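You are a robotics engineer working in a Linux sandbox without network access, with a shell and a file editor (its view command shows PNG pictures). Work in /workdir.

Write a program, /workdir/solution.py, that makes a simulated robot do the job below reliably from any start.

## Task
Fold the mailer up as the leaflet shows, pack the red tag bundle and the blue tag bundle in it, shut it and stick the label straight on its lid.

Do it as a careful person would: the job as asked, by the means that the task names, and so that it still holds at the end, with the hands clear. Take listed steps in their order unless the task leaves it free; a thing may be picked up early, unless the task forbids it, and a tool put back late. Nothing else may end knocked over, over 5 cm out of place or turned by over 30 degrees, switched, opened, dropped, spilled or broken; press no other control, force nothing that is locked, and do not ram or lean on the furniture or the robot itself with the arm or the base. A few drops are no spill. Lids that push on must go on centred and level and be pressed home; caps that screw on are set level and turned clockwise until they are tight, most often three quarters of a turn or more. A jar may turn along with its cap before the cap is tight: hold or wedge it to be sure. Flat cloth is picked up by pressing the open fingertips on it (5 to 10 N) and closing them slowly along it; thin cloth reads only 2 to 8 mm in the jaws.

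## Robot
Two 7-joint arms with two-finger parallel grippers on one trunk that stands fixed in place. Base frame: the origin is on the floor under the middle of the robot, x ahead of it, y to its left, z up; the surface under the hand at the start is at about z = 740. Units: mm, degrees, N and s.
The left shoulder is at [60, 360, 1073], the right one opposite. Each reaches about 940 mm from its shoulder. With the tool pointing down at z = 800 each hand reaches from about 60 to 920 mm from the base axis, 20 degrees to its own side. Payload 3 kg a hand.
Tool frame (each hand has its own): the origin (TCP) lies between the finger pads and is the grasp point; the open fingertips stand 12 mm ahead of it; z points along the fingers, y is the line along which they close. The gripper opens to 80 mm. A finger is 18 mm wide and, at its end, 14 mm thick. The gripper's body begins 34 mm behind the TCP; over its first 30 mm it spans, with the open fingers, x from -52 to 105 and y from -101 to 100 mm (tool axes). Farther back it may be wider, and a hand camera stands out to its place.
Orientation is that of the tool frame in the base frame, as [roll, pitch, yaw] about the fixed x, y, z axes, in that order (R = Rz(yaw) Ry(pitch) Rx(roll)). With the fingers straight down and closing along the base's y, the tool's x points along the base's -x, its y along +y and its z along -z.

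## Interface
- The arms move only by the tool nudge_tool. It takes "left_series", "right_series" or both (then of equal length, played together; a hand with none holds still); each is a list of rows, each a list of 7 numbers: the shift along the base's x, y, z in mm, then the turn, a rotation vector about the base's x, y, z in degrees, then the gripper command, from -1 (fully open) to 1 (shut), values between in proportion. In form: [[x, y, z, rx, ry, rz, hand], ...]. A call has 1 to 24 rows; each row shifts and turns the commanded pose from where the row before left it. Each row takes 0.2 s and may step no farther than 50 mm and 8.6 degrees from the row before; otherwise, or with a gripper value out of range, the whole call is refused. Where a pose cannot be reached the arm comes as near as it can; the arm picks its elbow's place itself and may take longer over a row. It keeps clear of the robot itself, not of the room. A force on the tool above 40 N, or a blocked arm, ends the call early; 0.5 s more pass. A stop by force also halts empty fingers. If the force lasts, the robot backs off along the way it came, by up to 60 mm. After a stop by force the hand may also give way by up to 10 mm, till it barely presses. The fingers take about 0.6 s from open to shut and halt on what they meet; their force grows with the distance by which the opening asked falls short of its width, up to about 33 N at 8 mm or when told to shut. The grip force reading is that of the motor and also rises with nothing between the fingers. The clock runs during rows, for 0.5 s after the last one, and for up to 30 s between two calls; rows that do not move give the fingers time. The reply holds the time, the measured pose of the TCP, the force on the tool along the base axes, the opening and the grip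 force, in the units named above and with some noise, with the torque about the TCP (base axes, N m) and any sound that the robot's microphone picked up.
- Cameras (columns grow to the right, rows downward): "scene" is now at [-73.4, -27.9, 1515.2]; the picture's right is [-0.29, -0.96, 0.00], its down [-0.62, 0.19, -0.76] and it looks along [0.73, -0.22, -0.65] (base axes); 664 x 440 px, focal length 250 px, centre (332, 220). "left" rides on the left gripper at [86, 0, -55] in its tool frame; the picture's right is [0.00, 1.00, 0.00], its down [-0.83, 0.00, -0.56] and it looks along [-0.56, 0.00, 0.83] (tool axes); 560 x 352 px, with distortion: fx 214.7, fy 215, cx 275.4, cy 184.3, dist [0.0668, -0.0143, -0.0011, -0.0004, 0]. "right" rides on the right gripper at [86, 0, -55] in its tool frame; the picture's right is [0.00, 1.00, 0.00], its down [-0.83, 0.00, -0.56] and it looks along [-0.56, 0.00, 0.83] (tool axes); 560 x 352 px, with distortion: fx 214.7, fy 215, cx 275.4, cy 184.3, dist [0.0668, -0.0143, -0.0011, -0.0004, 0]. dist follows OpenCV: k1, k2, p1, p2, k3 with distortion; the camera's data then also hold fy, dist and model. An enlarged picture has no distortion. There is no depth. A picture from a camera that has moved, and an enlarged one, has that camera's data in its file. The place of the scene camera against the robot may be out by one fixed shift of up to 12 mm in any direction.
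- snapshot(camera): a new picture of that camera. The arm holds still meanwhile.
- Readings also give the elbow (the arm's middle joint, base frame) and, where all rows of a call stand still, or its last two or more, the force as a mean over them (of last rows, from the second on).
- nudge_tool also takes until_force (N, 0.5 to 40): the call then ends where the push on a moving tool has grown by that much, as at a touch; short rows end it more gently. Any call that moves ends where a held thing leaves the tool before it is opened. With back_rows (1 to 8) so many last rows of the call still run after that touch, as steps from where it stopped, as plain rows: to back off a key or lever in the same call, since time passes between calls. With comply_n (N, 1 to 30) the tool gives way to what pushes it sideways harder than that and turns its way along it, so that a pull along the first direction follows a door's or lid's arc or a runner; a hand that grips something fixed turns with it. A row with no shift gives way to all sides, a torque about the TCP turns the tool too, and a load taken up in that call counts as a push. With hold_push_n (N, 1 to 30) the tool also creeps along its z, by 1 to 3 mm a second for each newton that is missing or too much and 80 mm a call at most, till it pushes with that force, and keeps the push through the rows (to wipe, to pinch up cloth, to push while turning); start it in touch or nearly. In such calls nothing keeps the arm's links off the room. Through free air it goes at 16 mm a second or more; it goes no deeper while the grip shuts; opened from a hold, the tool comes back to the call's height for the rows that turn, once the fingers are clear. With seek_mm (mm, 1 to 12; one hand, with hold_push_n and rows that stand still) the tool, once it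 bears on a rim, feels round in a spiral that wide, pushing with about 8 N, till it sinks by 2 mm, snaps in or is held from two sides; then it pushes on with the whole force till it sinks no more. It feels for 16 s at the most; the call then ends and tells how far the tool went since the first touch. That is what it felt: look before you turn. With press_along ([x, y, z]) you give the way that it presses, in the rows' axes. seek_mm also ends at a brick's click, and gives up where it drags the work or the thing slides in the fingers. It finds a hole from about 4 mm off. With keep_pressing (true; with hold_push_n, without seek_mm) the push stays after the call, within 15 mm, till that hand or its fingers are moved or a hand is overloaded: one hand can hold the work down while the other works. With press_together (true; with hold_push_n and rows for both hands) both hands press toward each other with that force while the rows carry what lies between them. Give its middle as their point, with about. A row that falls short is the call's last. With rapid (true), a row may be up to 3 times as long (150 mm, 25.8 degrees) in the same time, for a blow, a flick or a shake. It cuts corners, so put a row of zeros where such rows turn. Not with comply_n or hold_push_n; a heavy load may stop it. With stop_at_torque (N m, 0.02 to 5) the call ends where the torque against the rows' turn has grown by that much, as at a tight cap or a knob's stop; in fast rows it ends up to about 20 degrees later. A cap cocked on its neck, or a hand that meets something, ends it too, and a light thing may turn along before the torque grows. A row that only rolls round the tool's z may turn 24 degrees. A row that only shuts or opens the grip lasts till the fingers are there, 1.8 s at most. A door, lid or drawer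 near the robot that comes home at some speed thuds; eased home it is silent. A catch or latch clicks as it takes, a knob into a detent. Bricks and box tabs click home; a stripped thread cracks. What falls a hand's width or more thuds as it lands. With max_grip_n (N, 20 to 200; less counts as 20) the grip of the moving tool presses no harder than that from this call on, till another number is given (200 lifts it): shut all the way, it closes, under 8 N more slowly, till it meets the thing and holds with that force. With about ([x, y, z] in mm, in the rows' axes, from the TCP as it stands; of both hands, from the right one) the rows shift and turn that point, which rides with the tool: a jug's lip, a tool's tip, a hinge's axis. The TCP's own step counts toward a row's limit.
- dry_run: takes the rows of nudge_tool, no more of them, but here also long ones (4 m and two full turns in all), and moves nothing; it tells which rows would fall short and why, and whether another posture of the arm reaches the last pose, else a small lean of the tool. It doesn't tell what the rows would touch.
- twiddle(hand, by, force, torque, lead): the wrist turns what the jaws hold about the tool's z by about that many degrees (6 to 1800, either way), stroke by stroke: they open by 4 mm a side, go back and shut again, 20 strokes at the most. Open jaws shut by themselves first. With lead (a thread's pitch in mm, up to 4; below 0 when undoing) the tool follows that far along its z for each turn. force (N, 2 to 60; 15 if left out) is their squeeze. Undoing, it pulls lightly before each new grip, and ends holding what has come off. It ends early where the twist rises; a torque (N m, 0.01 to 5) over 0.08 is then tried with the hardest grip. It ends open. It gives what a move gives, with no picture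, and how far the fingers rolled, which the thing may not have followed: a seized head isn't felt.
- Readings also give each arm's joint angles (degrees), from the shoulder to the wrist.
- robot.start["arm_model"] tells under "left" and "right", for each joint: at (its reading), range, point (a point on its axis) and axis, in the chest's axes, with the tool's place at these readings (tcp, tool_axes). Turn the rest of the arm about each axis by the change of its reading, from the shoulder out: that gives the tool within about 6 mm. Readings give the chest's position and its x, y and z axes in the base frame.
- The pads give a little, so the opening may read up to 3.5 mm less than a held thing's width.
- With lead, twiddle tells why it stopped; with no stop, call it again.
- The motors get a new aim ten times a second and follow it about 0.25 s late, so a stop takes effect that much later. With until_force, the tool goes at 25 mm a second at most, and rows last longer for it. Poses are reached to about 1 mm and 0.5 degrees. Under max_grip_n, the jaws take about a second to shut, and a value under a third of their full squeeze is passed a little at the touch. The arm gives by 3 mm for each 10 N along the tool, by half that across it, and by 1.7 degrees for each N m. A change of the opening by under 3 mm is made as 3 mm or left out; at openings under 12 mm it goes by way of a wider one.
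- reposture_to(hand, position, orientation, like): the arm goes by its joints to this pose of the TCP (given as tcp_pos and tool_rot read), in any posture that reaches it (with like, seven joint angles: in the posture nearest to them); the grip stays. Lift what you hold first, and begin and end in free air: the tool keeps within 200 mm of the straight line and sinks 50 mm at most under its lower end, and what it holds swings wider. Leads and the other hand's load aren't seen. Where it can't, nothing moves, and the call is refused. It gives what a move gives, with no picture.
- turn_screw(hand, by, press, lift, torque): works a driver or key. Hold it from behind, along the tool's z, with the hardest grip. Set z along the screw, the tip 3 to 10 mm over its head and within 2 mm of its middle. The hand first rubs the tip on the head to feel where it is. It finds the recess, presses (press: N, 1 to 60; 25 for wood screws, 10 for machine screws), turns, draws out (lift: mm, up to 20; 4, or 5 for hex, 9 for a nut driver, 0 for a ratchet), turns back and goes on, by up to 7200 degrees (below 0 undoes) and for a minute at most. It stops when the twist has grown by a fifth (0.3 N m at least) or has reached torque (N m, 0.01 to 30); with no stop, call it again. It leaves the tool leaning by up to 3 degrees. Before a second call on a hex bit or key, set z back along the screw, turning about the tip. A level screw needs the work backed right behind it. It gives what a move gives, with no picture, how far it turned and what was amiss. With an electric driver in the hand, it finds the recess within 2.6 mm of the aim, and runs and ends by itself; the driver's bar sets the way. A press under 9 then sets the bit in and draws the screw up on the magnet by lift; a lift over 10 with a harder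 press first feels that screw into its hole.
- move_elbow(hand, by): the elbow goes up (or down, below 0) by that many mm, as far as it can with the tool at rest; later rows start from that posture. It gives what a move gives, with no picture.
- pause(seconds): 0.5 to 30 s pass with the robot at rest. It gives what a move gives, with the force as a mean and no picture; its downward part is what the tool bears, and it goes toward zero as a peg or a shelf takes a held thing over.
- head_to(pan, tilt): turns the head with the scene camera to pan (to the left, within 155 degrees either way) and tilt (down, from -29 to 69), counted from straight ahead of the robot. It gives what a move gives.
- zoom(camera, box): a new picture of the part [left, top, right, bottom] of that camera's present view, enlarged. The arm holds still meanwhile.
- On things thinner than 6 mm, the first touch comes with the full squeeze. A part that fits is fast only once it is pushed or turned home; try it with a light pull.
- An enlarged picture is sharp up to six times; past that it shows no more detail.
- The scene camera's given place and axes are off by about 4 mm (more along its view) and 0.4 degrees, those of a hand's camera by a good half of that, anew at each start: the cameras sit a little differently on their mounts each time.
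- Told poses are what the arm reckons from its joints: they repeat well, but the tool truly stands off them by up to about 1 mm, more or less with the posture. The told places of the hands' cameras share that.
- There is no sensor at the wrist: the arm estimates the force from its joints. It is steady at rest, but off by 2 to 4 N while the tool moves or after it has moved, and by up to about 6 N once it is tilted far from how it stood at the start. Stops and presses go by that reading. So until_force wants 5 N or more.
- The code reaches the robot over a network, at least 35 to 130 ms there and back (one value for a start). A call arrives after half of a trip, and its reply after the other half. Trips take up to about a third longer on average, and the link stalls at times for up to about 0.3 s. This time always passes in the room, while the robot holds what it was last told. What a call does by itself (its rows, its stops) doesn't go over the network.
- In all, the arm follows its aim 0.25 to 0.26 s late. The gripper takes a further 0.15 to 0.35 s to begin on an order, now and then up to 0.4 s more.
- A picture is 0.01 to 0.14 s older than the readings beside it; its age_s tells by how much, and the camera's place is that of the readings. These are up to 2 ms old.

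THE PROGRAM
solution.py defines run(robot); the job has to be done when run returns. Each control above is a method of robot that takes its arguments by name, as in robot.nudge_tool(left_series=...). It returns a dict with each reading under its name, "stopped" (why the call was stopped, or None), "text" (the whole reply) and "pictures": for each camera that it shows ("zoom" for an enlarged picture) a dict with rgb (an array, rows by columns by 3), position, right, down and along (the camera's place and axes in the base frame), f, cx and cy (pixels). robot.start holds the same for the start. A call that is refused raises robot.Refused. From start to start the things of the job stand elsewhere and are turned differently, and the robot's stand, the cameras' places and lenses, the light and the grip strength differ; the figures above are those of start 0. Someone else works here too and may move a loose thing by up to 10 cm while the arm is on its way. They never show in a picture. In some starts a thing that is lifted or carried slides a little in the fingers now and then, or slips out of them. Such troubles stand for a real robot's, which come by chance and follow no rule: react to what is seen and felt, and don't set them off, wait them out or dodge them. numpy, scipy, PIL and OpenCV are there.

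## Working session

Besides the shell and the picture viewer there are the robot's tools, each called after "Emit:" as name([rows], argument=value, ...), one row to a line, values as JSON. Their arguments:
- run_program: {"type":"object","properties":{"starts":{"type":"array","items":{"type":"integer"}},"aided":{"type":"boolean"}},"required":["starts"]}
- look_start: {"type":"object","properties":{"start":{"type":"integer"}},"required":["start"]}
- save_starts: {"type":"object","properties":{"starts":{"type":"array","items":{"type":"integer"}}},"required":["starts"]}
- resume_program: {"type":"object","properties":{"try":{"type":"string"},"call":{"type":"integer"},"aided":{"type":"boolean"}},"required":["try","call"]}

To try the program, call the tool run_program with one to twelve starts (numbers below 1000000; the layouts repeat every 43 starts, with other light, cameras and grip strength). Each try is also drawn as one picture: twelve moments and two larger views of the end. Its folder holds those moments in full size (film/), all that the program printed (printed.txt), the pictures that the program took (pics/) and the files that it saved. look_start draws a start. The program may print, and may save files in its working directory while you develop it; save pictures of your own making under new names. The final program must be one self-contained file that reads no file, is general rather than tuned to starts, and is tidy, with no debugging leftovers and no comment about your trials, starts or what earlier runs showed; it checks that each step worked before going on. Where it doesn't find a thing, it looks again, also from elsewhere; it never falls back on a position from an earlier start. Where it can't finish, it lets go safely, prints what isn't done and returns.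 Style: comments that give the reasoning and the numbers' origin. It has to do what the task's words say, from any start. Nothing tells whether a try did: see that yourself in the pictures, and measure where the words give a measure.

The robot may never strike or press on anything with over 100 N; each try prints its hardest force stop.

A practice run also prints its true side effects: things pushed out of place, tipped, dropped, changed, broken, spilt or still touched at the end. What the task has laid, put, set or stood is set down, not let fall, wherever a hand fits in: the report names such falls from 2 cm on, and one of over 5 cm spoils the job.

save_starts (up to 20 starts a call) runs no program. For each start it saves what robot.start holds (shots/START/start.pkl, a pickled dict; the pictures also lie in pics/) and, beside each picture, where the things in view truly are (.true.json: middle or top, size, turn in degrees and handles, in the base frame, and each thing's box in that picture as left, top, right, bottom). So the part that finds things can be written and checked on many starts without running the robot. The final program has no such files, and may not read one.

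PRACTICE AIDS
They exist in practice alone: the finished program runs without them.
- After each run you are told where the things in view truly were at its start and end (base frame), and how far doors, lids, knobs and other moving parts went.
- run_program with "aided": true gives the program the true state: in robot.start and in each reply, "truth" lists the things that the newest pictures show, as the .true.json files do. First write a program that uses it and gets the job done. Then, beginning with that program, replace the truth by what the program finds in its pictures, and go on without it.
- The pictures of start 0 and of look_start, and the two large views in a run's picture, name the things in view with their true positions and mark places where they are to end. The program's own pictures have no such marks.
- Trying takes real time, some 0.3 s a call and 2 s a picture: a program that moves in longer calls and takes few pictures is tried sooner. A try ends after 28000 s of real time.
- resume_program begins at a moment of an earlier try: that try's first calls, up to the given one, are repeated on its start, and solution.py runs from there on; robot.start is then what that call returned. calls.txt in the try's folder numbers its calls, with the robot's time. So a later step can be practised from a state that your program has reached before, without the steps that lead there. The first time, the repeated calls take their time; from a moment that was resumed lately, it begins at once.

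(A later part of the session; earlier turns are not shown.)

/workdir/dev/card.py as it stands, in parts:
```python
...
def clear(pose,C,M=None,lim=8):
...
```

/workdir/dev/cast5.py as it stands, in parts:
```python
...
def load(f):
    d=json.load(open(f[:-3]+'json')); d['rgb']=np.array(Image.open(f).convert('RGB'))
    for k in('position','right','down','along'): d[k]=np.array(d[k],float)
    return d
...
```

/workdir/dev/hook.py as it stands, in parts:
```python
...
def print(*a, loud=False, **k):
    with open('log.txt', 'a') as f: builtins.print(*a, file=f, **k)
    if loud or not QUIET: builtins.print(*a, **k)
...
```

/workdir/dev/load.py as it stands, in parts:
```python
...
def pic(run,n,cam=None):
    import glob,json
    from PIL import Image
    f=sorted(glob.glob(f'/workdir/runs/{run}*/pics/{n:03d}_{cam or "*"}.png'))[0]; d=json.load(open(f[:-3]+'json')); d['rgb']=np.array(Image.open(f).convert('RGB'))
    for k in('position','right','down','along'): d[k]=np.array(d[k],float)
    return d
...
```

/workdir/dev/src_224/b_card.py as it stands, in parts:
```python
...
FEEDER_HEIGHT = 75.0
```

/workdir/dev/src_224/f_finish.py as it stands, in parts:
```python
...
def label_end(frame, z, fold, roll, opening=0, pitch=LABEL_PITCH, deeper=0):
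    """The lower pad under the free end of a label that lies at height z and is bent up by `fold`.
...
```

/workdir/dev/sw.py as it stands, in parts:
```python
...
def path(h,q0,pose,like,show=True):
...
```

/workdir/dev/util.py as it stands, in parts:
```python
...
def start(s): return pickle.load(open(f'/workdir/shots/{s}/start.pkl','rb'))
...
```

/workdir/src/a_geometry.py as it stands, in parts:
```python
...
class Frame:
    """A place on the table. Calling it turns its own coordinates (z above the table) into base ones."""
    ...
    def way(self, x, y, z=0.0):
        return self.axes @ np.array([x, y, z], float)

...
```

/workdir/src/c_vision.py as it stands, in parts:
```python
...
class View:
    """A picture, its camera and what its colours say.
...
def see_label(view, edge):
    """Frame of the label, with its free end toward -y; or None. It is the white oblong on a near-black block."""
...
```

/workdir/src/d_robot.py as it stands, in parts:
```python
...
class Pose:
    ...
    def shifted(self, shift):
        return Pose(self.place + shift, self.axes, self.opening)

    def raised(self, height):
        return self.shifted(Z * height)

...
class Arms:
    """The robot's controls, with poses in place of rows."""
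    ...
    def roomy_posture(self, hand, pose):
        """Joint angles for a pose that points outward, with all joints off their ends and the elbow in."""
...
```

```bash
cd /workdir; cat > /tmp/u.py <<'P'
import sys; sys.path.insert(0,'/workdir/dev')
from load import *
import pickle
st=pickle.load(open('/workdir/shots/515/start.pkl','rb'))
class R: start=st
a=Arms(R); print(np.array(a.model['right']['range']).tolist())
v=View(pic('225_start515',365),np.zeros(6),[]); L0=see_label(v,385); print(L0.x,L0.y,L0.yaw)
real=optimize.least_squares; log=[]
def spy(*k,**o):
    r=real(*k,**o); log.append(r); return r
optimize.least_squares=spy
rng=np.random.default_rng(0)
for k in range(14):
    L=L0 if k==0 else Frame(L0.x+rng.normal()*3,L0.y+rng.normal()*3,L0.yaw+rng.normal())
    outside=label_end(L,FEEDER_HEIGHT,-15,30,60).shifted(L.way(0,-25)); log.clear()
    q=a.roomy_posture('right',outside.raised(35)); print(q.round(),[(r.x.round().astype(int).tolist(),round(r.cost,2)) for r in log])
P
python3 /tmp/u.py; cat dev/kin.py
```

```text
[[-164.0, 164.0], [-99.0, 99.0], [-164.0, 164.0], [6.0, 174.0], [-164.0, 164.0], [-33.0, 179.0], [-209.0, 119.0]]
421.99200755051544 -395.35847152918564 -106.30235314551526
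[  3.   0.  13. 162. -70.  57.  17.] [([3, 0, 13, 162, -70, 57, 17], np.float64(0.56)), ([3, 0, 13, 162, -70, 57, 17], np.float64(0.56))]
[ 13.  -0.   4. 162. -71.  56.  17.] [([13, 0, 4, 162, -71, 56, 17], np.float64(0.58)), ([13, 0, 4, 162, -71, 56, 17], np.float64(0.58))]
[ 11.  -0.   6. 162. -71.  56.  17.] [([11, 0, 6, 162, -71, 56, 17], np.float64(0.58)), ([11, 0, 6, 162, -71, 56, 17], np.float64(0.58))]
[-61.   5.  78. 160. -72.  61.  18.] [([0, 1, 17, 161, -69, 57, 17], np.float64(0.5)), ([-61, 5, 78, 160, -72, 61, 18], np.float64(0.5))]
[ 17.  -0.   0. 162. -71.  56.  17.] [([17, 0, 0, 162, -71, 56, 17], np.float64(0.61)), ([-3, 0, 20, 162, -71, 56, 17], np.float64(0.61))]
[ 17.  -0.   0. 162. -69.  57.  18.] [([17, 0, 0, 162, -69, 57, 18], np.float64(0.6)), ([12, 0, 6, 162, -69, 57, 18], np.float64(0.6))]
[ 16.  -0.   1. 162. -70.  57.  17.] [([16, 0, 1, 162, -70, 57, 17], np.float64(0.58)), ([16, 0, 1, 162, -70, 57, 17], np.float64(0.58))]
[  0.   0.  18. 161. -70.  57.  17.] [([0, 0, 18, 161, -70, 57, 17], np.float64(0.54)), ([0, 0, 18, 161, -70, 57, 17], np.float64(0.54))]
[  0.   0.  16. 161. -71.  56.  17.] [([0, 0, 16, 161, -71, 56, 17], np.float64(0.54)), ([-23, 1, 39, 161, -71, 57, 17], np.float64(0.54))]
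[  0.   1.  17. 161. -70.  57.  17.] [([0, 1, 17, 161, -70, 57, 17], np.float64(0.52)), ([-23, 1, 40, 161, -70, 57, 17], np.float64(0.52))]
[ 17.  -0.   0. 162. -71.  56.  17.] [([17, 0, 0, 162, -71, 56, 17], np.float64(0.6)), ([5, 0, 12, 162, -71, 56, 17], np.float64(0.6))]
[ 17.  -0.   0. 162. -70.  57.  17.] [([17, 0, 0, 162, -70, 57, 17], np.float64(0.59)), ([16, 0, 1, 162, -70, 57, 17], np.float64(0.59))]
[  0.   0.  17. 161. -71.  56.  17.] [([0, 0, 17, 161, -71, 56, 17], np.float64(0.55)), ([0, 0, 17, 161, -71, 56, 17], np.float64(0.55))]
[ 17.  -0.   0. 162. -71.  56.  17.] [([17, 0, 0, 162, -71, 56, 17], np.float64(0.61)), ([12, 0, 5, 162, -71, 56, 17], np.float64(0.61))]
class Arm:
    def __init__(s,m):
        s.at=np.array(m['at']); s.lim=np.array(m['range']); s.pt=np.array(m['point'])+[0,0,1073]; s.ax=np.array(m['axis']); s.ax/=np.linalg.norm(s.ax,axis=1)[:,None]
        s.tcp=np.array(m['tcp'])+[0,0,1073]; s.R0=np.array(m['tool_axes']).T
    def fk(s,q):
        R=np.eye(3); t=np.zeros(3); P=[]; A=[]
        for p,a,d in zip(s.pt,s.ax,np.radians(q-s.at)):
            P.append(R@p+t); A.append(R@a)
            K=np.array([[0,-a[2],a[1]],[a[2],0,-a[0]],[-a[1],a[0],0]]); Q=np.eye(3)+np.sin(d)*K+(1-np.cos(d))*K@K
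            t=t+R@(p-Q@p); R=R@Q
        return R@s.tcp+t,R@s.R0,np.array(P),np.array(A)
    def ik(s,q,p,R,pull=None,n=60):
        q=np.array(q,float)
        for _ in range(n):
            p0,R0,P,A=s.fk(q); e=np.r_[(p-p0)/300,Rot.from_matrix(R@R0.T).as_rotvec()]
            J=np.vstack([np.cross(A,p0-P).T/300,A.T]); Ji=J.T@np.linalg.inv(J@J.T+1e-4*np.eye(6))
            dq=Ji@e
            if pull is not None: dq+=(np.eye(7)-Ji@J)@np.radians(pull-q)*.3
            dq*=min(1,.2/max(abs(dq).max(),1e-9)); q=np.clip(q+np.degrees(dq),*s.lim.T)
            if abs(dq).max()<2e-4: break
        return q,np.linalg.norm(e)*300
    def follow(s,q,poses,step=30,turn=6):
        p0,R0,_,_=s.fk(q); out=[]
        for p,R,*_ in poses:
            v=Rot.from_matrix(R@R0.T).as_rotvec(); n=max(1,math.ceil(np.linalg.norm(p-p0)/step),math.ceil(np.degrees(np.linalg.norm(v))/turn))
            for k in range(1,n+1): q,e=s.ik(q,p0+(p-p0)*k/n,Rot.from_rotvec(v*k/n).as_matrix()@R0)
            p0,R0=p,R; out.append((q,e))
        return out
```

```bash
cd /workdir; ls src dev; wc -l src/*; cat src/d_robot.py
```

```text
dev:
a1.py
a2.py
after_take.pkl
b.sh
card.py
cast.py
cast2.py
cast3.py
cast4.py
cast5.py
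cast6.py
chain.py
chk.py
col.py
dbg.py
e1.py
e2.py
e3.py
e4.py
e5.py
e6.py
e7.py
e8.py
e9.py
ed.py
fake.py
fallback_138.py
geo.py
hook.py
hyp.py
hyp2.py
hyp3.py
k1.py
k2.py
k3.py
k4.py
k5.py
k6.py
k7.py
kin.py
lab.py
lab2.py
lab3.py
labels.pkl
last_223.png
last_224.png
lastpics.py
lay.py
lay2.py
lay3.pkl
lay3.py
lib.py
load.py
mk.sh
mont.py
ns.py
peel.pkl
plain_223.py
plain_225.py
r.py
s1.py
s2.py
s3.py
s4.py
s5.py
sim.py
src_127
src_224
src_before_tidy
st2.py
sumchk.py
sw.py
t1.py
t2.py
t_lab.py
t_lab2.py
t_lab3.py
top.py
util.py
v1.py
v2.py
v3.py
v4.py

src:
a_geometry.py
b_card.py
c_vision.py
d_robot.py
e_job.py
f_finish.py
   83 src/a_geometry.py
  100 src/b_card.py
  294 src/c_vision.py
  243 src/d_robot.py
  822 src/e_job.py
  283 src/f_finish.py
 1825 total
# ------------------------------------------------------------------ moving

HANDS = ('left', 'right')
TIP = 12.4          # fingertips ahead of the TCP
PALM = 34.0         # the gripper's body behind the TCP
FINGER = 14.0       # a fingertip's thickness
ELBOW_ROOM = 420.0  # a wall may stand 570 mm to the side, and the elbow takes up 120 mm
SHOULDER = {'left': np.array([60, 360, 1073.]), 'right': np.array([60, -360, 1073.])}
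# Joint angles that lead reposture_to into the wanted posture. The arms are mirror images, so one set serves
# both. All such sets come from the arm model, chosen to keep the joints off their limits.
AT_REST = (-12, -10, 0, 140, 0, 50, -12)
AT_TUCK = (21, 15, 2, 124, 38, 26, -82)
AT_ANCHOR = (-5, 46, 29, 105, 35, 40, -119)


class Pose:
    """Place of the TCP, the tool's axes as columns, and the opening in mm."""

    def __init__(self, place, axes, opening):
        self.place, self.axes, self.opening = np.asarray(place, float), axes, opening

    def shifted(self, shift):
        return Pose(self.place + shift, self.axes, self.opening)

    def raised(self, height):
        return self.shifted(Z * height)

    def backed(self, distance):
        return self.shifted(-self.axes[:, 2] * distance)

    def opened(self, opening):
        return Pose(self.place, self.axes, opening)

    def turned(self, point, axis, deg):
        rotation = turn(axis, deg)
        return Pose(point + rotation @ (self.place - point), rotation @ self.axes, self.opening)


def tool_axes(pointing, camera):
    """The fingers point along `pointing`, and the hand's camera stands out toward `camera`."""
    z = pointing / np.linalg.norm(pointing)
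    x = camera - z * (camera @ z)
    x /= np.linalg.norm(x)
    return np.column_stack([x, np.cross(z, x), z])


def downward(camera, toward=X, lean=0.0):
    """Tool axes pointing down, with the wrist leaning by `lean` degrees `toward` a level direction."""
    return turn(np.cross(Z, toward), lean) @ tool_axes(-Z, camera)


def at_rest(hand, height):
    """Beside the place where the mailer is folded."""
    return Pose((470, 470 if hand == 'left' else -370, TABLE + height), downward(-X), 80)


def stretch(hand, pose):
    """Shoulder to wrist, from the arm model: the wrist is 207 behind the TCP and 88 aside; 719 is full stretch."""
    wrist = pose.backed(207).place - SHOULDER[hand]
    along = wrist @ pose.axes[:, 2]
    return np.hypot(along, np.sqrt(wrist @ wrist - along ** 2) - 88)


class Section:
    """An upright plane across a crease, in which a hand folds: u runs along `way`, h up from `origin`.

    The jaws close in that plane. `roll` leans the wrist toward +u, `pitch` toward the camera's side.
    """

    def __init__(self, origin, way, camera):
        self.origin, self.way, self.camera = origin, way, camera

    def pose(self, u, h, roll, opening, across=0.0, ahead=0.0, pitch=0.0):
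        """The point of the tool `across` toward +u and `ahead` of the TCP comes to (u, h)."""
        rolled = turn(np.cross(Z, self.way), roll)
        place = self.origin + self.way * u + Z * h - rolled @ (self.way * across - Z * ahead)
        return Pose(place, rolled @ downward(self.camera, self.camera, pitch), opening)

    def arc(self, radius, fold, *rest, **options):
        """The same for a point on a flap that lay toward -u and is folded up by `fold`."""
        return self.pose(-radius * cos(fold), HALF_CARD + radius * sin(fold), *rest, **options)


class Arms:
    """The robot's controls, with poses in place of rows."""

    def __init__(self, robot):
        self.robot, self.reply, self.heard = robot, robot.start, ''
        self.aim = {hand: self.pose(hand) for hand in HANDS}
        self.model = robot.start.get('arm_model')
        self.mounts = {camera: np.zeros(6) for camera in (*HANDS, 'scene')}
        self.casts = {camera: [] for camera in self.mounts}

    def pose(self, hand):
        axes = Rotation.from_euler('xyz', self.reply[hand + '_tool_rot'], degrees=True).as_matrix()
        return Pose(self.reply[hand + '_tcp_pos'], axes, self.opening(hand))

    def opening(self, hand):
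        return self.reply[hand + '_gripper_width']

    def sync(self, *hands):
        """Rows count from the robot's own aim, which drifts from ours; at rest in free air it is the pose."""
        for hand in hands:
            self.aim[hand] = self.pose(hand).opened(self.aim[hand].opening)

    def call(self, control, **arguments):
        self.reply = getattr(self.robot, control)(**arguments)
        self.heard += ''.join(line for line in self.reply['text'].splitlines() if 'heard' in line)
        return self.reply

    def split(self, ways, step, swing):
        """For each hand, its aim and the poses from there on, all hands in step."""
        series = {hand: [self.aim[hand]] for hand in ways}
        for k in range(max(map(len, ways.values()))):
            legs = {hand: (series[hand][-1], way[min(k, len(way) - 1)]) for hand, way in ways.items()}
            count = max(1, *(math.ceil(max(np.linalg.norm(row[:3]) / step, np.linalg.norm(row[3:6]) / swing) - 1e-6)
                             for row in (self.row(*leg) for leg in legs.values())))
            for hand, (a, b) in legs.items():
                row = np.array(self.row(a, b))
                series[hand] += [Pose(a.place + row[:3] * t,
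                                      Rotation.from_rotvec(np.radians(row[3:6]) * t).as_matrix() @ a.axes, b.opening)
                                 for t in np.arange(1, count + 1) / count]
        return series

    @staticmethod
    def row(a, b):
        rotation = np.degrees(Rotation.from_matrix(b.axes @ a.axes.T).as_rotvec())
        return [*map(float, b.place - a.place), *map(float, rotation), float(np.clip(1 - b.opening / 40, -1, 1))]

    def move(self, left=None, right=None, step=40.0, swing=8.0, **options):
        """Take one hand or both through a pose or a list of poses; `step` and `swing` limit each 0.2 s."""
        ways = {hand: way if isinstance(way, list) else [way]
                for hand, way in zip(HANDS, (left, right)) if way is not None}
        jolts = 0
        for _ in range(8):
            series = self.split(ways, step, swing)
            for first in range(0, len(series[next(iter(ways))]) - 1, 24):
                part = {hand: poses[first:first + 25] for hand, poses in series.items()}
                reply = self.call('nudge_tool', **options, **{
                    hand + '_series': list(map(self.row, poses, poses[1:])) for hand, poses in part.items()})
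                self.aim.update({hand: poses[-1] for hand, poses in part.items()})
                if reply['stopped'] or 'out of reach' in reply['text']:
                    break
            else:
                return
            # A stop takes the press off a hand that holds the work down, so that hand has to press anew.
            pressing = {hand: [self.aim[hand]] for hand in HANDS if hand not in ways
                        and np.linalg.norm(self.aim[hand].place - self.pose(hand).place) > 2.5}
            self.sync(*HANDS)
            # A flap that slides off both fingers counts as a lost load, and card that catches for a moment as
            # an overload. Neither harms, so go on from the nearest row; the steps check their grips themselves.
            jolts += 'left the tool' not in reply['text']
            if jolts > 2 or not reply['stopped']:
                raise Trouble(f"the {' and '.join(ways)} hand stopped: {reply['stopped'] or 'out of reach'}")
            if 'blocked' in reply['stopped'] and reply['right_elbow'][1] < -ELBOW_ROOM:
                self.call('move_elbow', hand='right', by=40)        # raised, it comes in from the wall
            done = np.argmin(sum(np.linalg.norm([self.row(self.pose(hand), pose.opened(40)) for pose in poses], axis=1)
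                                 for hand, poses in part.items()))
            ways = {hand: poses[first + done:] + poses[-1:] for hand, poses in series.items()} | pressing
        raise Trouble('the moves kept ending early')

    def go(self, hand, way, **options):
        self.move(**{hand: way}, **options)

    def grip(self, hand, opening, rows=4, **options):
        """Set the opening in place; the fingers take up to 0.6 s and start 0.15 to 0.75 s late."""
        self.go(hand, [self.aim[hand].opened(opening)] * rows, **options)

    def feel(self, hand, pose):
        """Go straight toward a pose until the push has grown by 8 N, twice what the reading may be off."""
        poses = self.split({hand: [pose]}, max(5, np.linalg.norm(pose.place - self.aim[hand].place) / 24), 8)[hand]
        self.call('nudge_tool', until_force=8, **{hand + '_series': list(map(self.row, poses, poses[1:]))})
        self.sync(hand)

    def settle(self, hand, pose, **options):
        """Come to a pose in free air within a millimetre."""
        self.go(hand, [pose] * 2, **options)
        self.sync(hand)

    def swing_to(self, hand, pose, like):
        """Go by the joints, into the posture nearest to `like` (seven angles)."""
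        # Where the robot finds no way, go by the resting place; a hand too near its shoulder goes outward first.
        stops = [at_rest(hand, height) for height in (290, 460)]
        stops += [self.pose(hand).shifted(shift) for shift in ((60, 0, 20), (60, 60, 40), (120, 60, 60))]
        if not (self.try_swing(hand, pose, like)
                or any(self.try_swing(hand, stop, AT_REST) and self.try_swing(hand, pose, like) for stop in stops)):
            raise Trouble(f'the {hand} arm finds no way to its next place')

    def try_swing(self, hand, pose, like):
        # A swing that would dip by over 50 mm is refused, and one that ends higher dips less.
        orientation = Rotation.from_matrix(pose.axes).as_euler('xyz', degrees=True).tolist()
        for height in (0, 90, 200):
            try:
                reply = self.call('reposture_to', hand=hand, position=pose.raised(height).place.tolist(),
                                  orientation=orientation, like=list(map(float, like)))
            except self.robot.Refused:
                continue
            self.sync(hand)
            if reply['stopped']:
                raise Trouble(f"the {hand} arm stopped: {reply['stopped']}")
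            if height:
                self.go(hand, pose.opened(self.aim[hand].opening))
            return True
        return False

    def roomy_posture(self, hand, pose):
        """Joint angles for a pose that points outward, with all joints off their ends and the elbow in."""
        model = self.model[hand]
        low, high = np.array(model['range'], float).T
        room = max(ELBOW_ROOM, abs(pose.place[1]) - 40) - 50       # the elbow drifts out as the hand goes down
        low[5] = 10     # below this the hand folds against the forearm, and the wrist has to spin for the least move

        def misses(angles):
            tool = Pose(model['tcp'], np.transpose(model['tool_axes']), 0)
            for point, axis, angle in reversed(list(zip(model['point'], model['axis'], angles - model['at']))):
                tool = tool.turned(np.array(point), axis, angle)
            elbow = Pose(model['point'][3], np.eye(3), 0)
            for k in (2, 1, 0):
                elbow = elbow.turned(np.array(model['point'][k]), model['axis'][k], angles[k] - model['at'][k])
            return np.r_[self.row(tool.shifted(self.reply['chest position']), pose)[:6],
                         15 / (np.minimum(angles - low, high - angles) + 3),
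                         max(abs(elbow.place[1]) - room, 0) / 15]

        fits = [optimize.least_squares(misses, (-q3, 15, q3, 140, -100, 45, 20), bounds=(low, high), max_nfev=40)
                for q3 in (-20, 40)]
        return min(fits, key=lambda fit: fit.cost).x

    def wait(self, seconds):
        self.call('pause', seconds=seconds)

    def look(self, camera):
        return View(self.robot.snapshot(camera=camera)['pictures'][camera], self.mounts[camera], self.casts[camera])

    def zoom(self, view, centre, radius):
        """The scene camera's picture of that much round a point; `view` is a whole one from that camera."""
        middle = view.project(centre)
        half = min(radius * view.data['f'] / np.linalg.norm(centre - view.data['position']), view.width / 2 - 1)
        half = half * np.array([1, view.height / view.width])
        middle = np.clip(middle, half, (view.width - 1, view.height - 1) - half)
        box = [int(v) for v in (*(middle - half), *(middle + half))]
        return View(self.robot.zoom(camera='scene', box=box)['pictures']['zoom'], view.mount, self.casts['scene'])
```

```bash
cd /workdir; cat src/f_finish.py; cat /tmp/u.py; cat dev/b.sh
```

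```text
# ------------------------------------------------------------------ shutting and labelling

def lid_lines(lid, tuck):
    """(y, z) of the tuck flap's crease and the directions of lid and flap, with the lid `lid` degrees open."""
    along_lid, along_flap = np.array([-cos(lid), sin(lid)]), np.array([-cos(lid - tuck), sin(lid - tuck)])
    return np.array([DEPTH, RIM]) + LID * along_lid, along_lid, along_flap


def flap_pinch(box, lid, tuck, opening=0, distance=40):
    crease, _, along_flap = lid_lines(lid, tuck)
    y, z = crease + distance * along_flap
    return Section(box(20, 0), box.way(0, -1), box.way(1, 0)).pose(-y, z, 90 - lid + tuck, opening, pitch=10)


def span(box, lid, tuck, on_lid=40, opening=None, roll=None):
    """The rear fingertip on the lid, `on_lid` from the flap's crease, and the front one 25 mm down the flap."""
    crease, along_lid, along_flap = lid_lines(lid, tuck)
    rear = crease - on_lid * along_lid + HALF_CARD * along_lid[::-1] * (1, -1)
    gap = rear - (crease + 25 * along_flap + HALF_CARD * along_flap[::-1] * (1, -1))
    opening = np.hypot(*gap) if opening is None else opening
    roll = np.degrees(np.arctan2(gap[1], gap[0])) if roll is None else roll
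    return Section(box(0, 0), box.way(0, -1), box.way(1, 0)).pose(
        -rear[0], rear[1], roll, opening, -opening / 2, TIP + 9 * sin(12), pitch=12)


LABEL_PITCH = -45   # the wrist leans to the left: off the wall, and bent enough however the feeder is turned
LABEL_X = 20.5      # the leaflet shows the label this far right of the lid's middle
LID_TOP = RIM + HALF_CARD


def label_end(frame, z, fold, roll, opening=0, pitch=LABEL_PITCH, deeper=0):
    """The lower pad under the free end of a label that lies at height z and is bent up by `fold`.

    The label bends 28 mm from that end, which rests 11 mm up the pad, or so much `deeper`.
    """
    section = Section(frame(0, -14.2, z - HALF_CARD), frame.way(0, 1), frame.way(1, 0))
    return section.arc(28.3, fold, -roll, opening, -opening / 2, TIP - 11 - deeper, pitch)


def label_slope(frame, z, slope, roll, pitch=LABEL_PITCH, deeper=0):
    """The same pinch on a label that touches only with its far edge and rises from there by `slope`."""
    section = Section(frame(0, 42.5, z - HALF_CARD), frame.way(0, 1), frame.way(1, 0))
    return section.arc(85, slope, -roll, 0, 0, TIP - 11 - deeper, pitch)


def inching(start, end):
    """Openings for rows in which one pad has to stay put: the fingers may lag the arm by 0.75 s."""
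    return np.repeat(steps(start, end, 4), 4)


class Job(Folding):
    """Shutting and labelling, and the order of it all."""

    def anchor(self):
        """Hold the box down with the left fingertips on the outer edge of its left wall, clear of the lid."""
        arms = self.arms
        for _ in range(3):
            self.set_wings()
            # With less lean the two wrists meet; with more, the box creeps out from under the fingertips.
            axes = downward(self.box.way(-1, 0), self.box.way(-1, 0), 38)
            at = lambda z: Pose(self.box(-WIDTH, 0, z), axes, 76).backed(TIP)
            arms.swing_to('left', at(130).shifted(self.box.way(-40, 0)), AT_ANCHOR)
            arms.settle('left', at(68))
            if self.unmoved('right'):
                arms.go('left', [at(52)] * 2, step=3)       # presses with about 15 N
                return
            self.weigh_anchor()
        raise Trouble('the box does not stay in its place')

    def weigh_anchor(self):
        self.arms.go('left', [self.arms.aim['left'].raised(z) for z in (22, 112)])

    def crease_tuck(self):
        """Fold the tuck flap forward. The lid leans back meanwhile, which spares the wrist that much roll."""
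        arms = self.arms
        self.anchor()
        box = self.box
        arms.swing_to('right', flap_pinch(box, 90, 0, distance=110), AT_TUCK)
        arms.go('right', [flap_pinch(box, 90, 0, 60, 90), flap_pinch(box, 90, 0, 60)])
        arms.grip('right', 0)
        self.pinches('right', 'tuck flap')
        arms.go('right', [flap_pinch(box, 90 + 50 * fold / 107, fold) for fold in steps(0, 107, 7)])
        arms.wait(2)
        arms.go('right', [flap_pinch(box, np.interp(fold, (62, 107), (90, 140)), fold) for fold in steps(107, 62, 7)]
                + [flap_pinch(box, 90, 62, 30)] * 3 + [flap_pinch(box, 96, 62, 50, 85)])
        self.folds.update(lid=-14, tuck=57)
        self.weigh_anchor()
        self.rest('right')
        self.rest('left')

    def lower_lid(self):
        """Draw the lid forward, bend the tuck flap in between two fingertips, feed it behind the front wall."""
        arms, box, bent = self.arms, self.box, 120
        pull, first = lambda lid: span(box, lid, 60, 9, 80, -15), 102 - self.folds['lid']
        arms.swing_to('right', pull(114).raised(70), (18, 32, 0, 92, 16, 60, -65))
        arms.go('right', [pull(first).raised(40)] + [pull(lid) for lid in (first, *steps(first, 43, 5))])
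        arms.go('right', [span(box, 42, 45, opening=80), span(box, 42, 45)])
        arms.go('right', [span(box, np.interp(tuck, (45, bent), (42, 35)), tuck) for tuck in steps(45, bent, 6)])
        arms.go('right', [span(box, lid, bent) for lid in steps(35, 21, 2)])
        # The flap's tip is 13 mm in. The front finger swings off it while the rear one takes the lid on down.
        press = lambda lid: span(box, lid, bent, opening=np.interp(lid, (4, 12), (20, 54)),
                                 roll=np.interp(lid, (2, 15, 21), (0, -18, 12)))
        arms.go('right', [press(21)] * 2 + [press(lid) for lid in (*steps(21, 15, 1.5), *steps(15, -4, 2))])
        arms.go('right', press(0).raised(15))

    def shut(self):
        arms = self.arms
        for _ in range(3):
            self.anchor()
            jammed = True
            with contextlib.suppress(Trouble):
                self.lower_lid()
                jammed = False
            arms.go('right', [arms.aim['right'].opened(70).raised(z) for z in (0, 0, 150)])
            self.weigh_anchor()
            self.rest('left')
            arms.go('right', [self.over_flap('right', 230)] * 2)
            # A lid whose flap has missed springs far up. The last 10 degrees do not show in the outline.
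            view = arms.look('right')
            fit = max((Fit([view], MAILER, self.box, {**self.folds, 'lid': lid, 'tuck': 90}, {'lid': 15, 'tuck': 15})
                       for lid in (80, 60, 40, 20)), key=Fit.merit)
            self.box, self.folds = fit.frame, fit.folds
            if self.folds['lid'] > 72 and not jammed:
                self.folds.update(lid=90, tuck=90)
                return
        raise Trouble('the lid does not stay shut')

    def find_label(self):
        """Look at the label from above; if it is not there, look for it anew."""
        for _ in range(2):
            self.rest('right')
            # The room's wall may be 125 mm from the label, so the hand stays within the feeder's own outline.
            self.arms.go('right', [Pose(self.label(0, 0, 200) + 45 * Y, downward(-Y, Y, 15), 80)] * 2)
            found = see_label(self.arms.look('right'), self.edge)
            self.rest('right')
            if found:
                self.label = found
                return
            self.seek_label()

    def take_label(self):
        """Lift the label's free end on the lower pad till it lies flat there, pinch it and peel the label off."""
        arms, roll = self.arms, 30
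        lift = lambda fold, opening: label_end(self.label, FEEDER_HEIGHT, fold, roll, opening)
        for _ in range(4):
            self.find_label()
            outside = lift(-15, 60).shifted(self.label.way(0, -25))
            arms.swing_to('right', outside.raised(55), arms.roomy_posture('right', outside.raised(35)))
            check = fit_label(arms.look('right'), self.label, FEEDER_HEIGHT)
            if check.support < 10 or check.frame.gap(self.label, 40) > 10:      # it has been moved meanwhile
                continue
            arms.settle('right', outside)
            arms.go('right', [lift(fold, 60) for fold in (-15, *steps(-15, 90 - roll, 8))], step=8)
            arms.go('right', [lift(90 - roll, opening) for opening in inching(60, 0)])
            arms.go('right', [label_slope(self.label, FEEDER_HEIGHT, slope, roll) for slope in (22, 35, 50)], step=5)
            arms.go('right', [arms.aim['right'].shifted(self.label.way(0, -15, z)) for z in (25, 25)], step=10)
            view = arms.look('right')
            bed = np.array([self.label(x, y, FEEDER_HEIGHT) for x in range(-20, 21, 5) for y in range(10, 36, 5)])
            if view.sample(view.paper, view.project(bed)).mean() < .4:
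                return
        raise Trouble('the label does not come off the feeder')

    def label_place(self):
        return Frame(*self.box(LABEL_X, DEPTH - LID / 2)[:2], self.box.yaw)

    def sight_label(self):
        """Measure the box and how the label sits in the pinch, both in one picture from the left hand."""
        arms = self.arms
        # Its face is square to that camera, with the table behind it.
        shown = Pose((max(430, self.edge + 70), -130, TABLE + 200), downward(-X, -Y, 40), 0)
        arms.swing_to('right', shown, AT_REST)
        for aside in (30, 90):
            arms.go('left', [Pose(shown.place + (aside, 150, 130), downward(Y, Y, 15), 80)] * 2)
            # Seen as if the hand held it flat on the table, it is measured like anything that lies there.
            view = self.measure('left').views[0].carried(arms.pose('right'), label_slope(Frame(0, 0, 0), 0, 0, 90))
            fit = max((fit_label(view, Frame(-40 * sin(skew), 40 * cos(skew) - 40, skew), 0) for skew in (0, -18, 18)),
                      key=lambda fit: fit.support)
            if fit.support >= 15:
                self.rest('left')
                return fit
        raise Trouble('the label does not show in the hand')

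    def bring_label(self):
        """Hold the label over its place. Gives the frame to lay it in, the most roll, and how it is held."""
        arms = self.arms
        for _ in range(3):
            # The hand makes up for what the label has slid and turned in the pinch.
            held = self.sight_label().frame
            x, y, _ = held.to_own(Z * TABLE - Y * 42.5)
            goal = Frame(*self.label_place()(x, 0)[:2], self.box.yaw)
            pitch, deeper = LABEL_PITCH - wrap(held.yaw), y + 42.5
            roll = np.interp(pitch, (-70, -45), (48, 58))       # the low side of the hand just clears the table
            over = label_slope(goal, LID_TOP + 30, 32, roll, pitch, deeper)
            arms.swing_to('right', over.raised(45), arms.roomy_posture('right', over))
            arms.go('right', [over] * 2)
            if self.unmoved('right'):
                return goal, roll, pitch, deeper
            arms.go('right', over.raised(100))
        raise Trouble('the box does not stay in its place')

    def stick_label(self):
        """Touch the lid with the label's far edge, roll the label down on it and get the pad off the glue."""
        arms, (goal, most, pitch, deeper) = self.arms, self.bring_label()
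        slope = lambda z, angle: label_slope(goal, LID_TOP + z, angle, most, pitch, deeper)

        def end(fold, roll, opening, z=0, share=1):
            return label_end(goal, LID_TOP + z, fold, roll, opening, pitch, deeper * share)

        # Until its far part lies on the lid, the label would turn on an opened pad. Bent this steeply, it gets
        # there as soon as the back of the lower finger does, whose corner is 11 mm from the bend.
        steep = np.clip(np.degrees(np.arctan2(FINGER, 11 - deeper)), 50, 85)
        arms.settle('right', slope(15, 37))
        bends = ((38, 9), (19 + steep / 2, 5), (steep, 2), (steep, -1))
        arms.go('right', [slope(0, angle) for angle in steps(40, 20, 3)]
                + [end(fold, min(90 - fold, most), 0, z) for fold, z in bends], step=3, swing=4)
        # The glue holds on the pad about as well as on the lid. So the hand stands up until the free fingertip
        # holds the label down, and only then does the other finger draw away.
        rising = lambda t: end(steep + (28 - steep) * t, 90 - steep + (steep - 95.5) * t, 40, 0, 1 - t)
        arms.go('right', [end(steep, 90 - steep, opening, -.5) for opening in inching(0, 40)]
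                + [rising(t) for t in steps(0, 1, .1)])
        holding = arms.aim['right']
        away = holding.axes[:, 1] * np.sign(holding.axes[:, 1] @ goal.way(0, -1))
        arms.go('right', [holding.shifted(away * (opening - 40) / 2).opened(opening)
                          for opening in (*steps(40, 70, 3), 70, 70)])
        arms.go('right', [arms.aim['right'].raised(z) for z in (10, 25, 55, 85)])

    def smooth_label(self):
        """Press the label on at six places, with about 10 N each."""
        arms = self.arms
        above = lambda: self.over_flap('right', 170).shifted(self.box.way(-80, 0))
        arms.swing_to('right', above(), AT_REST)       # the elbow comes in from the wall
        arms.wait(.5)
        self.measure('right')
        place = self.label_place()
        press = lambda x, z, opening: Pose(place(x, 0, LID_TOP + z + TIP), downward(place.way(1, 0)), opening)
        for x, opening in ((-15, 50), (15, 50), (15, 0), (-15, 0)):
            arms.settle('right', press(x, 12, opening))
            arms.go('right', [press(x, -5, opening)] * 3 + [press(x, 12, opening)], step=3)
        arms.go('right', [above()] * 2)
        fit = fit_label(self.measure('right').views[0], self.label_place(), LID_TOP)
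        self.rest('right')
        if fit.support < 20 or fit.frame.gap(self.label_place(), 50) > 15:
            raise Trouble('the label does not lie straight in its place')

    def let_go(self):
        """Set down a bundle that is still held, then open both hands and lift them clear."""
        arms = self.arms
        failures = (Trouble, arms.robot.Refused)
        arms.sync(*HANDS)
        with contextlib.suppress(*failures):
            if self.holds_bundle():
                arms.feel('left', arms.aim['left'].raised(TABLE + TIP + 5 - arms.aim['left'].place[2]))
        for hand in HANDS:
            with contextlib.suppress(*failures):
                held = arms.aim[hand].opened(min(arms.opening(hand) + 20, 80))
                clear = held.backed(40)
                arms.go(hand, [held] * 4 + [clear, clear.raised(max(TABLE + 260 - clear.place[2], 0))], step=20)

    def plan(self):
        """The steps in the leaflet's order, each with the part of the job that it belongs to."""
        side = lambda hand: [(f'the {hand} wall', step, hand)
                             for step in (self.ears, self.raise_side, self.roll_side, self.lock_side)]
        front = (self.get_hold, self.front_wall, self.take_lid, self.crease_front)
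        return [('finding the things', self.survey), ('making room', self.park_bundles),
                *[('the front wall', step) for step in front],
                ('the back wall', self.back_wall), *side('right'), ('the left wall', self.change_sides), *side('left'),
                ("the lid's wings", self.wings), ('the tuck flap', self.crease_tuck),
                ('packing the bundles', self.fill), ('shutting the lid', self.shut),
                *[('the label', step) for step in (self.take_label, self.stick_label, self.smooth_label)]]


def run(robot):
    job = Job(robot)
    plan = job.plan()
    for done, (_, step, *arguments) in enumerate(plan):
        try:
            step(*arguments)
        except (Trouble, robot.Refused) as trouble:
            job.let_go()
            print(f"Stopped: {trouble}. Not done: {', '.join(dict.fromkeys(part for part, *_ in plan[done:]))}.")
            return
import sys; sys.path.insert(0,'/workdir/dev')
from load import *
import pickle
st=pickle.load(open('/workdir/shots/515/start.pkl','rb'))
class R: start=st
a=Arms(R); print(np.array(a.model['right']['range']).tolist())
v=View(pic('225_start515',365),np.zeros(6),[]); L0=see_label(v,385); print(L0.x,L0.y,L0.yaw)
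real=optimize.least_squares; log=[]
def spy(*k,**o):
    r=real(*k,**o); log.append(r); return r
optimize.least_squares=spy
rng=np.random.default_rng(0)
for k in range(14):
    L=L0 if k==0 else Frame(L0.x+rng.normal()*3,L0.y+rng.normal()*3,L0.yaw+rng.normal())
    outside=label_end(L,FEEDER_HEIGHT,-15,30,60).shifted(L.way(0,-25)); log.clear()
    q=a.roomy_posture('right',outside.raised(35)); print(q.round(),[(r.x.round().astype(int).tolist(),round(r.cost,2)) for r in log])
#!/bin/bash
# b.sh                      : src + hook
# b.sh RUN CALL "code"      : resume with the state saved at that call
cd /workdir; cat src/[a-y]_*.py dev/hook.py > solution.py
if [ -n "$1" ]; then python3 - "$@" <<'P'
import sys,glob,pickle
f=sorted(glob.glob(f'/workdir/runs/{sys.argv[1]}*/state_{int(sys.argv[2]):03d}_*.pkl'))[-1]; st=pickle.load(open(f,'rb'))
import numpy as np
def plain(x):
    if isinstance(x,dict): return {k:plain(v) for k,v in x.items()}
    if isinstance(x,(list,tuple)): return [plain(v) for v in x]
    return 1e9 if x==np.inf else float(x)
open('/workdir/solution.py','a').write('QUIET=False\ndef MAIN(job):\n    restore(job,%r)\n    job.arms.robot.n=%s\n'%(plain(st),sys.argv[2])+''.join('    '+l+'\n' for l in sys.argv[3].split('\n')))
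P
fi
python3 -m py_compile solution.py
```

```bash
cd /workdir; cat dev/load.py; python3 -c "
import pickle
d=pickle.load(open('dev/labels.pkl','rb')); print(type(d), len(d)); print(list(d.items())[:3] if isinstance(d,dict) else d[:3])
d=pickle.load(open('dev/lay3.pkl','rb')); print(type(d), len(d)); print(list(d.items())[:2] if isinstance(d,dict) else d[:2])
"; cat dev/fake.py | head -80; cat dev/kin.py | head -80
```

```text
import sys,time; sys.path.insert(0,'/workdir/dev')
from util import *
import glob
for _f in sorted(glob.glob('/workdir/src/[a-y]_*.py')): exec(compile(open(_f).read(),_f,'exec'))
np.set_printoptions(precision=2,suppress=True,linewidth=170)
def draw(view,shape,frame,folds={},col=(255,0,255),im=None,k=1):
    im=cv2.resize(view.data['rgb'],None,fx=k,fy=k,interpolation=cv2.INTER_CUBIC) if im is None else im
    for u in view.project(shape.place(shape.border,frame,folds)):
        if abs(u).max()<3000: cv2.circle(im,tuple(np.round((u+.5)*k-.5).astype(int).tolist()),0,col,-1)
    return im
def sheet(ims,cols,name='/workdir/t.png'):
    h=max(i.shape[0] for i in ims); w=max(i.shape[1] for i in ims); W=np.zeros((h*((len(ims)+cols-1)//cols),w*cols,3),np.uint8)
    for k,i in enumerate(ims): W[h*(k//cols):h*(k//cols)+i.shape[0],w*(k%cols):w*(k%cols)+i.shape[1]]=i
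    Image.fromarray(W).save(name)
def pic(run,n,cam=None):
    import glob,json
    from PIL import Image
    f=sorted(glob.glob(f'/workdir/runs/{run}*/pics/{n:03d}_{cam or "*"}.png'))[0]; d=json.load(open(f[:-3]+'json')); d['rgb']=np.array(Image.open(f).convert('RGB'))
    for k in('position','right','down','along'): d[k]=np.array(d[k],float)
    return d
def state(run,call):
    import pickle
    return pickle.load(open(sorted(glob.glob(f'/workdir/runs/{run}*/state_{call:03d}_*'))[-1],'rb'))
def view_of(run,n,s):
    import os
    f=sorted(glob.glob(f'/workdir/runs/{run}*/pics/{n:03d}_*.png'))[0]; cam=os.path.basename(f)[4:-4]
    return View(pic(run,n),np.array(s['mounts'].get(cam,np.zeros(6))))
<class 'dict'> 43
[(0, (594, -340, -71)), (1, (648, -492, -115)), (2, (677, -467, -72))]
<class 'dict'> 43
[(0, {'edge': 385, 'leaf': (np.float64(862.95), np.float64(124.5), np.float64(5.710593137499643)), 'foot': np.float64(852.0), 'yp': 497}), (1, {'edge': 435, 'leaf': (np.float64(924.9107142857143), np.float64(-247.5), np.float64(10.124671655397817)), 'foot': np.float64(894.0), 'yp': 347})]
"""Kinematic stand-in for the robot and clearance models, for offline design."""
import sys; sys.path.insert(0,'/workdir/dev')
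from util import start
import numpy as np, math
from scipy.spatial.transform import Rotation as Rot
exec(open('/workdir/dev/kin.py').read())
ST=start(9); ARM={h:Arm(ST['arm_model'][h]) for h in('left','right')}
def spheres(h,q,w):
    p,R,P,A=ARM[h].fk(q); x,y,z=R.T; out=[]
    def seg(a,b,r,name):
        n=max(2,int(np.linalg.norm(b-a)/22)+1)
        out.extend((*(a+(b-a)*t),r,name) for t in np.linspace(0,1,n))
    seg(P[1]-[0,0,333],P[1],75,0); seg(P[1],P[2],68,1); seg(P[3]-A[3]*55,P[3]+A[3]*55,60,2); seg(P[4]-A[4]*384*np.sign(A[4]@(P[4]-P[3])),P[4],62,3)
    seg(P[4]-A[5]*50,P[4]+A[5]*50,52,4); seg(p-z*245,p-z*135,52,5)
    seg(p-z*68-y*72,p-z*68+y*72,38,6); seg(p-z*66-x*25,p-z*66+x*88,27,7)
    for s in(1,-1): seg(p+z*3+s*y*(w/2+7),p-z*30+s*y*(w/2+12),11,8)
    return np.array(out)
PART='base upper elbow fore wrist flange hand cam finger'.split()
def gap(ql,wl,qr,wr):
    a,b=spheres('left',ql,wl),spheres('right',qr,wr)
    d=np.linalg.norm(a[:,None,:3]-b[None,:,:3],axis=2)-a[:,3,None]-b[None,:,3]; i,j=np.unravel_index(d.argmin(),d.shape)
    return d.min(),PART[int(a[i,4])]+'/'+PART[int(b[j,4])]
def margin(h,q):
    lim=ARM[h].lim; m=np.minimum(q-lim[:,0],lim[:,1]-q); m=np.r_[m,abs(q[5])+5]; return m.min(),m.argmin()+1
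import os; VERB=os.environ.get('V')
class Refused(Exception): pass
class Fake:
    Refused=Refused
    def __init__(s,q=None):
        s.q={h:np.array(q[h] if q else ST[h+'_joint angles'],float) for h in ARM}; s.w={h:80. for h in ARM}; s.reset()
        s.start=dict(s.reply(),arm_model=ST['arm_model'],pictures={})
    def reset(s): s.log=dict(gap=(999,''),left=(999,0),right=(999,0),err=0,low=999,wall=999)
    def watch(s):
        L=s.log; L['gap']=min(L['gap'],gap(s.q['left'],s.w['left'],s.q['right'],s.w['right']))
        for h in ARM:
            L[h]=min(L[h],margin(h,s.q[h])); c=spheres(h,s.q[h],s.w[h]); L['wall']=min(L['wall'],(c[:,1]-c[:,3]).min()+570); c=c[(c[:,4]>0)&(c[:,4]<6)]; L['low']=min(L['low'],(c[:,2]-c[:,3]).min()-740)
    def report(s,tag):
        L=s.log; print('%-10s gap %4.0f %-13s L %3.0f@%d R %3.0f@%d low %3.0f wall %3.0f e%.0f'%(tag,*L['gap'],*L['left'],*L['right'],L['low'],L['wall'],L['err']),*[str(s.q[h].round().astype(int).tolist()).replace(' ','') for h in ARM if VERB]) if VERB or L['gap'][0]<60 or min(L['left'][0],L['right'][0])<20 or L['wall']<20 or L['err']>1 or L['low']<15 else 0; s.reset()
    def reply(s):
        r=dict(stopped=None,text='time_s',truth=[])
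        for h in ARM:
            p,R,P,_=ARM[h].fk(s.q[h]); r.update({h+'_tcp_pos':p,h+'_tool_rot':Rot.from_matrix(R).as_euler('xyz',degrees=True),h+'_wrist_force':np.zeros(3),h+'_torque':np.zeros(3),h+'_gripper_width':max(s.w[h],2.8),h+'_gripper_force':0,h+'_joint angles':s.q[h].copy(),h+'_elbow':P[3]})
        return r
    def nudge_tool(s,left_series=None,right_series=None,**kw):
        rows={h:v for h,v in(('left',left_series),('right',right_series)) if v}; cur={h:ARM[h].fk(s.q[h])[:2] for h in rows}
        for k in range(len(next(iter(rows.values())))):
            for h,v in rows.items():
                r=np.array(v[k]); cur[h]=(cur[h][0]+r[:3],Rot.from_rotvec(np.radians(r[3:6])).as_matrix()@cur[h][1]); s.w[h]=40*(1-r[6])
                if abs(r[:6]).max()>0: s.q[h],e=ARM[h].ik(s.q[h],*cur[h]); s.log['err']=max(s.log['err'],e)
            s.watch()
        return s.reply()
    def reposture_to(s,hand,position,orientation,like=None):
        q0=s.q[hand]; like=np.array(like if like is not None else q0,float)
        q,e=ARM[hand].ik(like,np.array(position),Rot.from_euler('xyz',orientation,degrees=True).as_matrix(),pull=like,n=150); s.log['err']=max(s.log['err'],e)
        for t in np.linspace(0,1,8): s.q[hand]=q0+(q-q0)*t; s.watch()
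        return s.reply()
    def pause(s,**k): return s.reply()
    def head_to(s,**k): return s.reply()
class Arm:
    def __init__(s,m):
        s.at=np.array(m['at']); s.lim=np.array(m['range']); s.pt=np.array(m['point'])+[0,0,1073]; s.ax=np.array(m['axis']); s.ax/=np.linalg.norm(s.ax,axis=1)[:,None]
        s.tcp=np.array(m['tcp'])+[0,0,1073]; s.R0=np.array(m['tool_axes']).T
    def fk(s,q):
        R=np.eye(3); t=np.zeros(3); P=[]; A=[]
        for p,a,d in zip(s.pt,s.ax,np.radians(q-s.at)):
            P.append(R@p+t); A.append(R@a)
            K=np.array([[0,-a[2],a[1]],[a[2],0,-a[0]],[-a[1],a[0],0]]); Q=np.eye(3)+np.sin(d)*K+(1-np.cos(d))*K@K
            t=t+R@(p-Q@p); R=R@Q
        return R@s.tcp+t,R@s.R0,np.array(P),np.array(A)
    def ik(s,q,p,R,pull=None,n=60):
        q=np.array(q,float)
        for _ in range(n):
            p0,R0,P,A=s.fk(q); e=np.r_[(p-p0)/300,Rot.from_matrix(R@R0.T).as_rotvec()]
            J=np.vstack([np.cross(A,p0-P).T/300,A.T]); Ji=J.T@np.linalg.inv(J@J.T+1e-4*np.eye(6))
            dq=Ji@e
            if pull is not None: dq+=(np.eye(7)-Ji@J)@np.radians(pull-q)*.3
            dq*=min(1,.2/max(abs(dq).max(),1e-9)); q=np.clip(q+np.degrees(dq),*s.lim.T)
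            if abs(dq).max()<2e-4: break
        return q,np.linalg.norm(e)*300
    def follow(s,q,poses,step=30,turn=6):
        p0,R0,_,_=s.fk(q); out=[]
        for p,R,*_ in poses:
            v=Rot.from_matrix(R@R0.T).as_rotvec(); n=max(1,math.ceil(np.linalg.norm(p-p0)/step),math.ceil(np.degrees(np.linalg.norm(v))/turn))
            for k in range(1,n+1): q,e=s.ik(q,p0+(p-p0)*k/n,Rot.from_rotvec(v*k/n).as_matrix()@R0)
            p0,R0=p,R; out.append((q,e))
        return out
```

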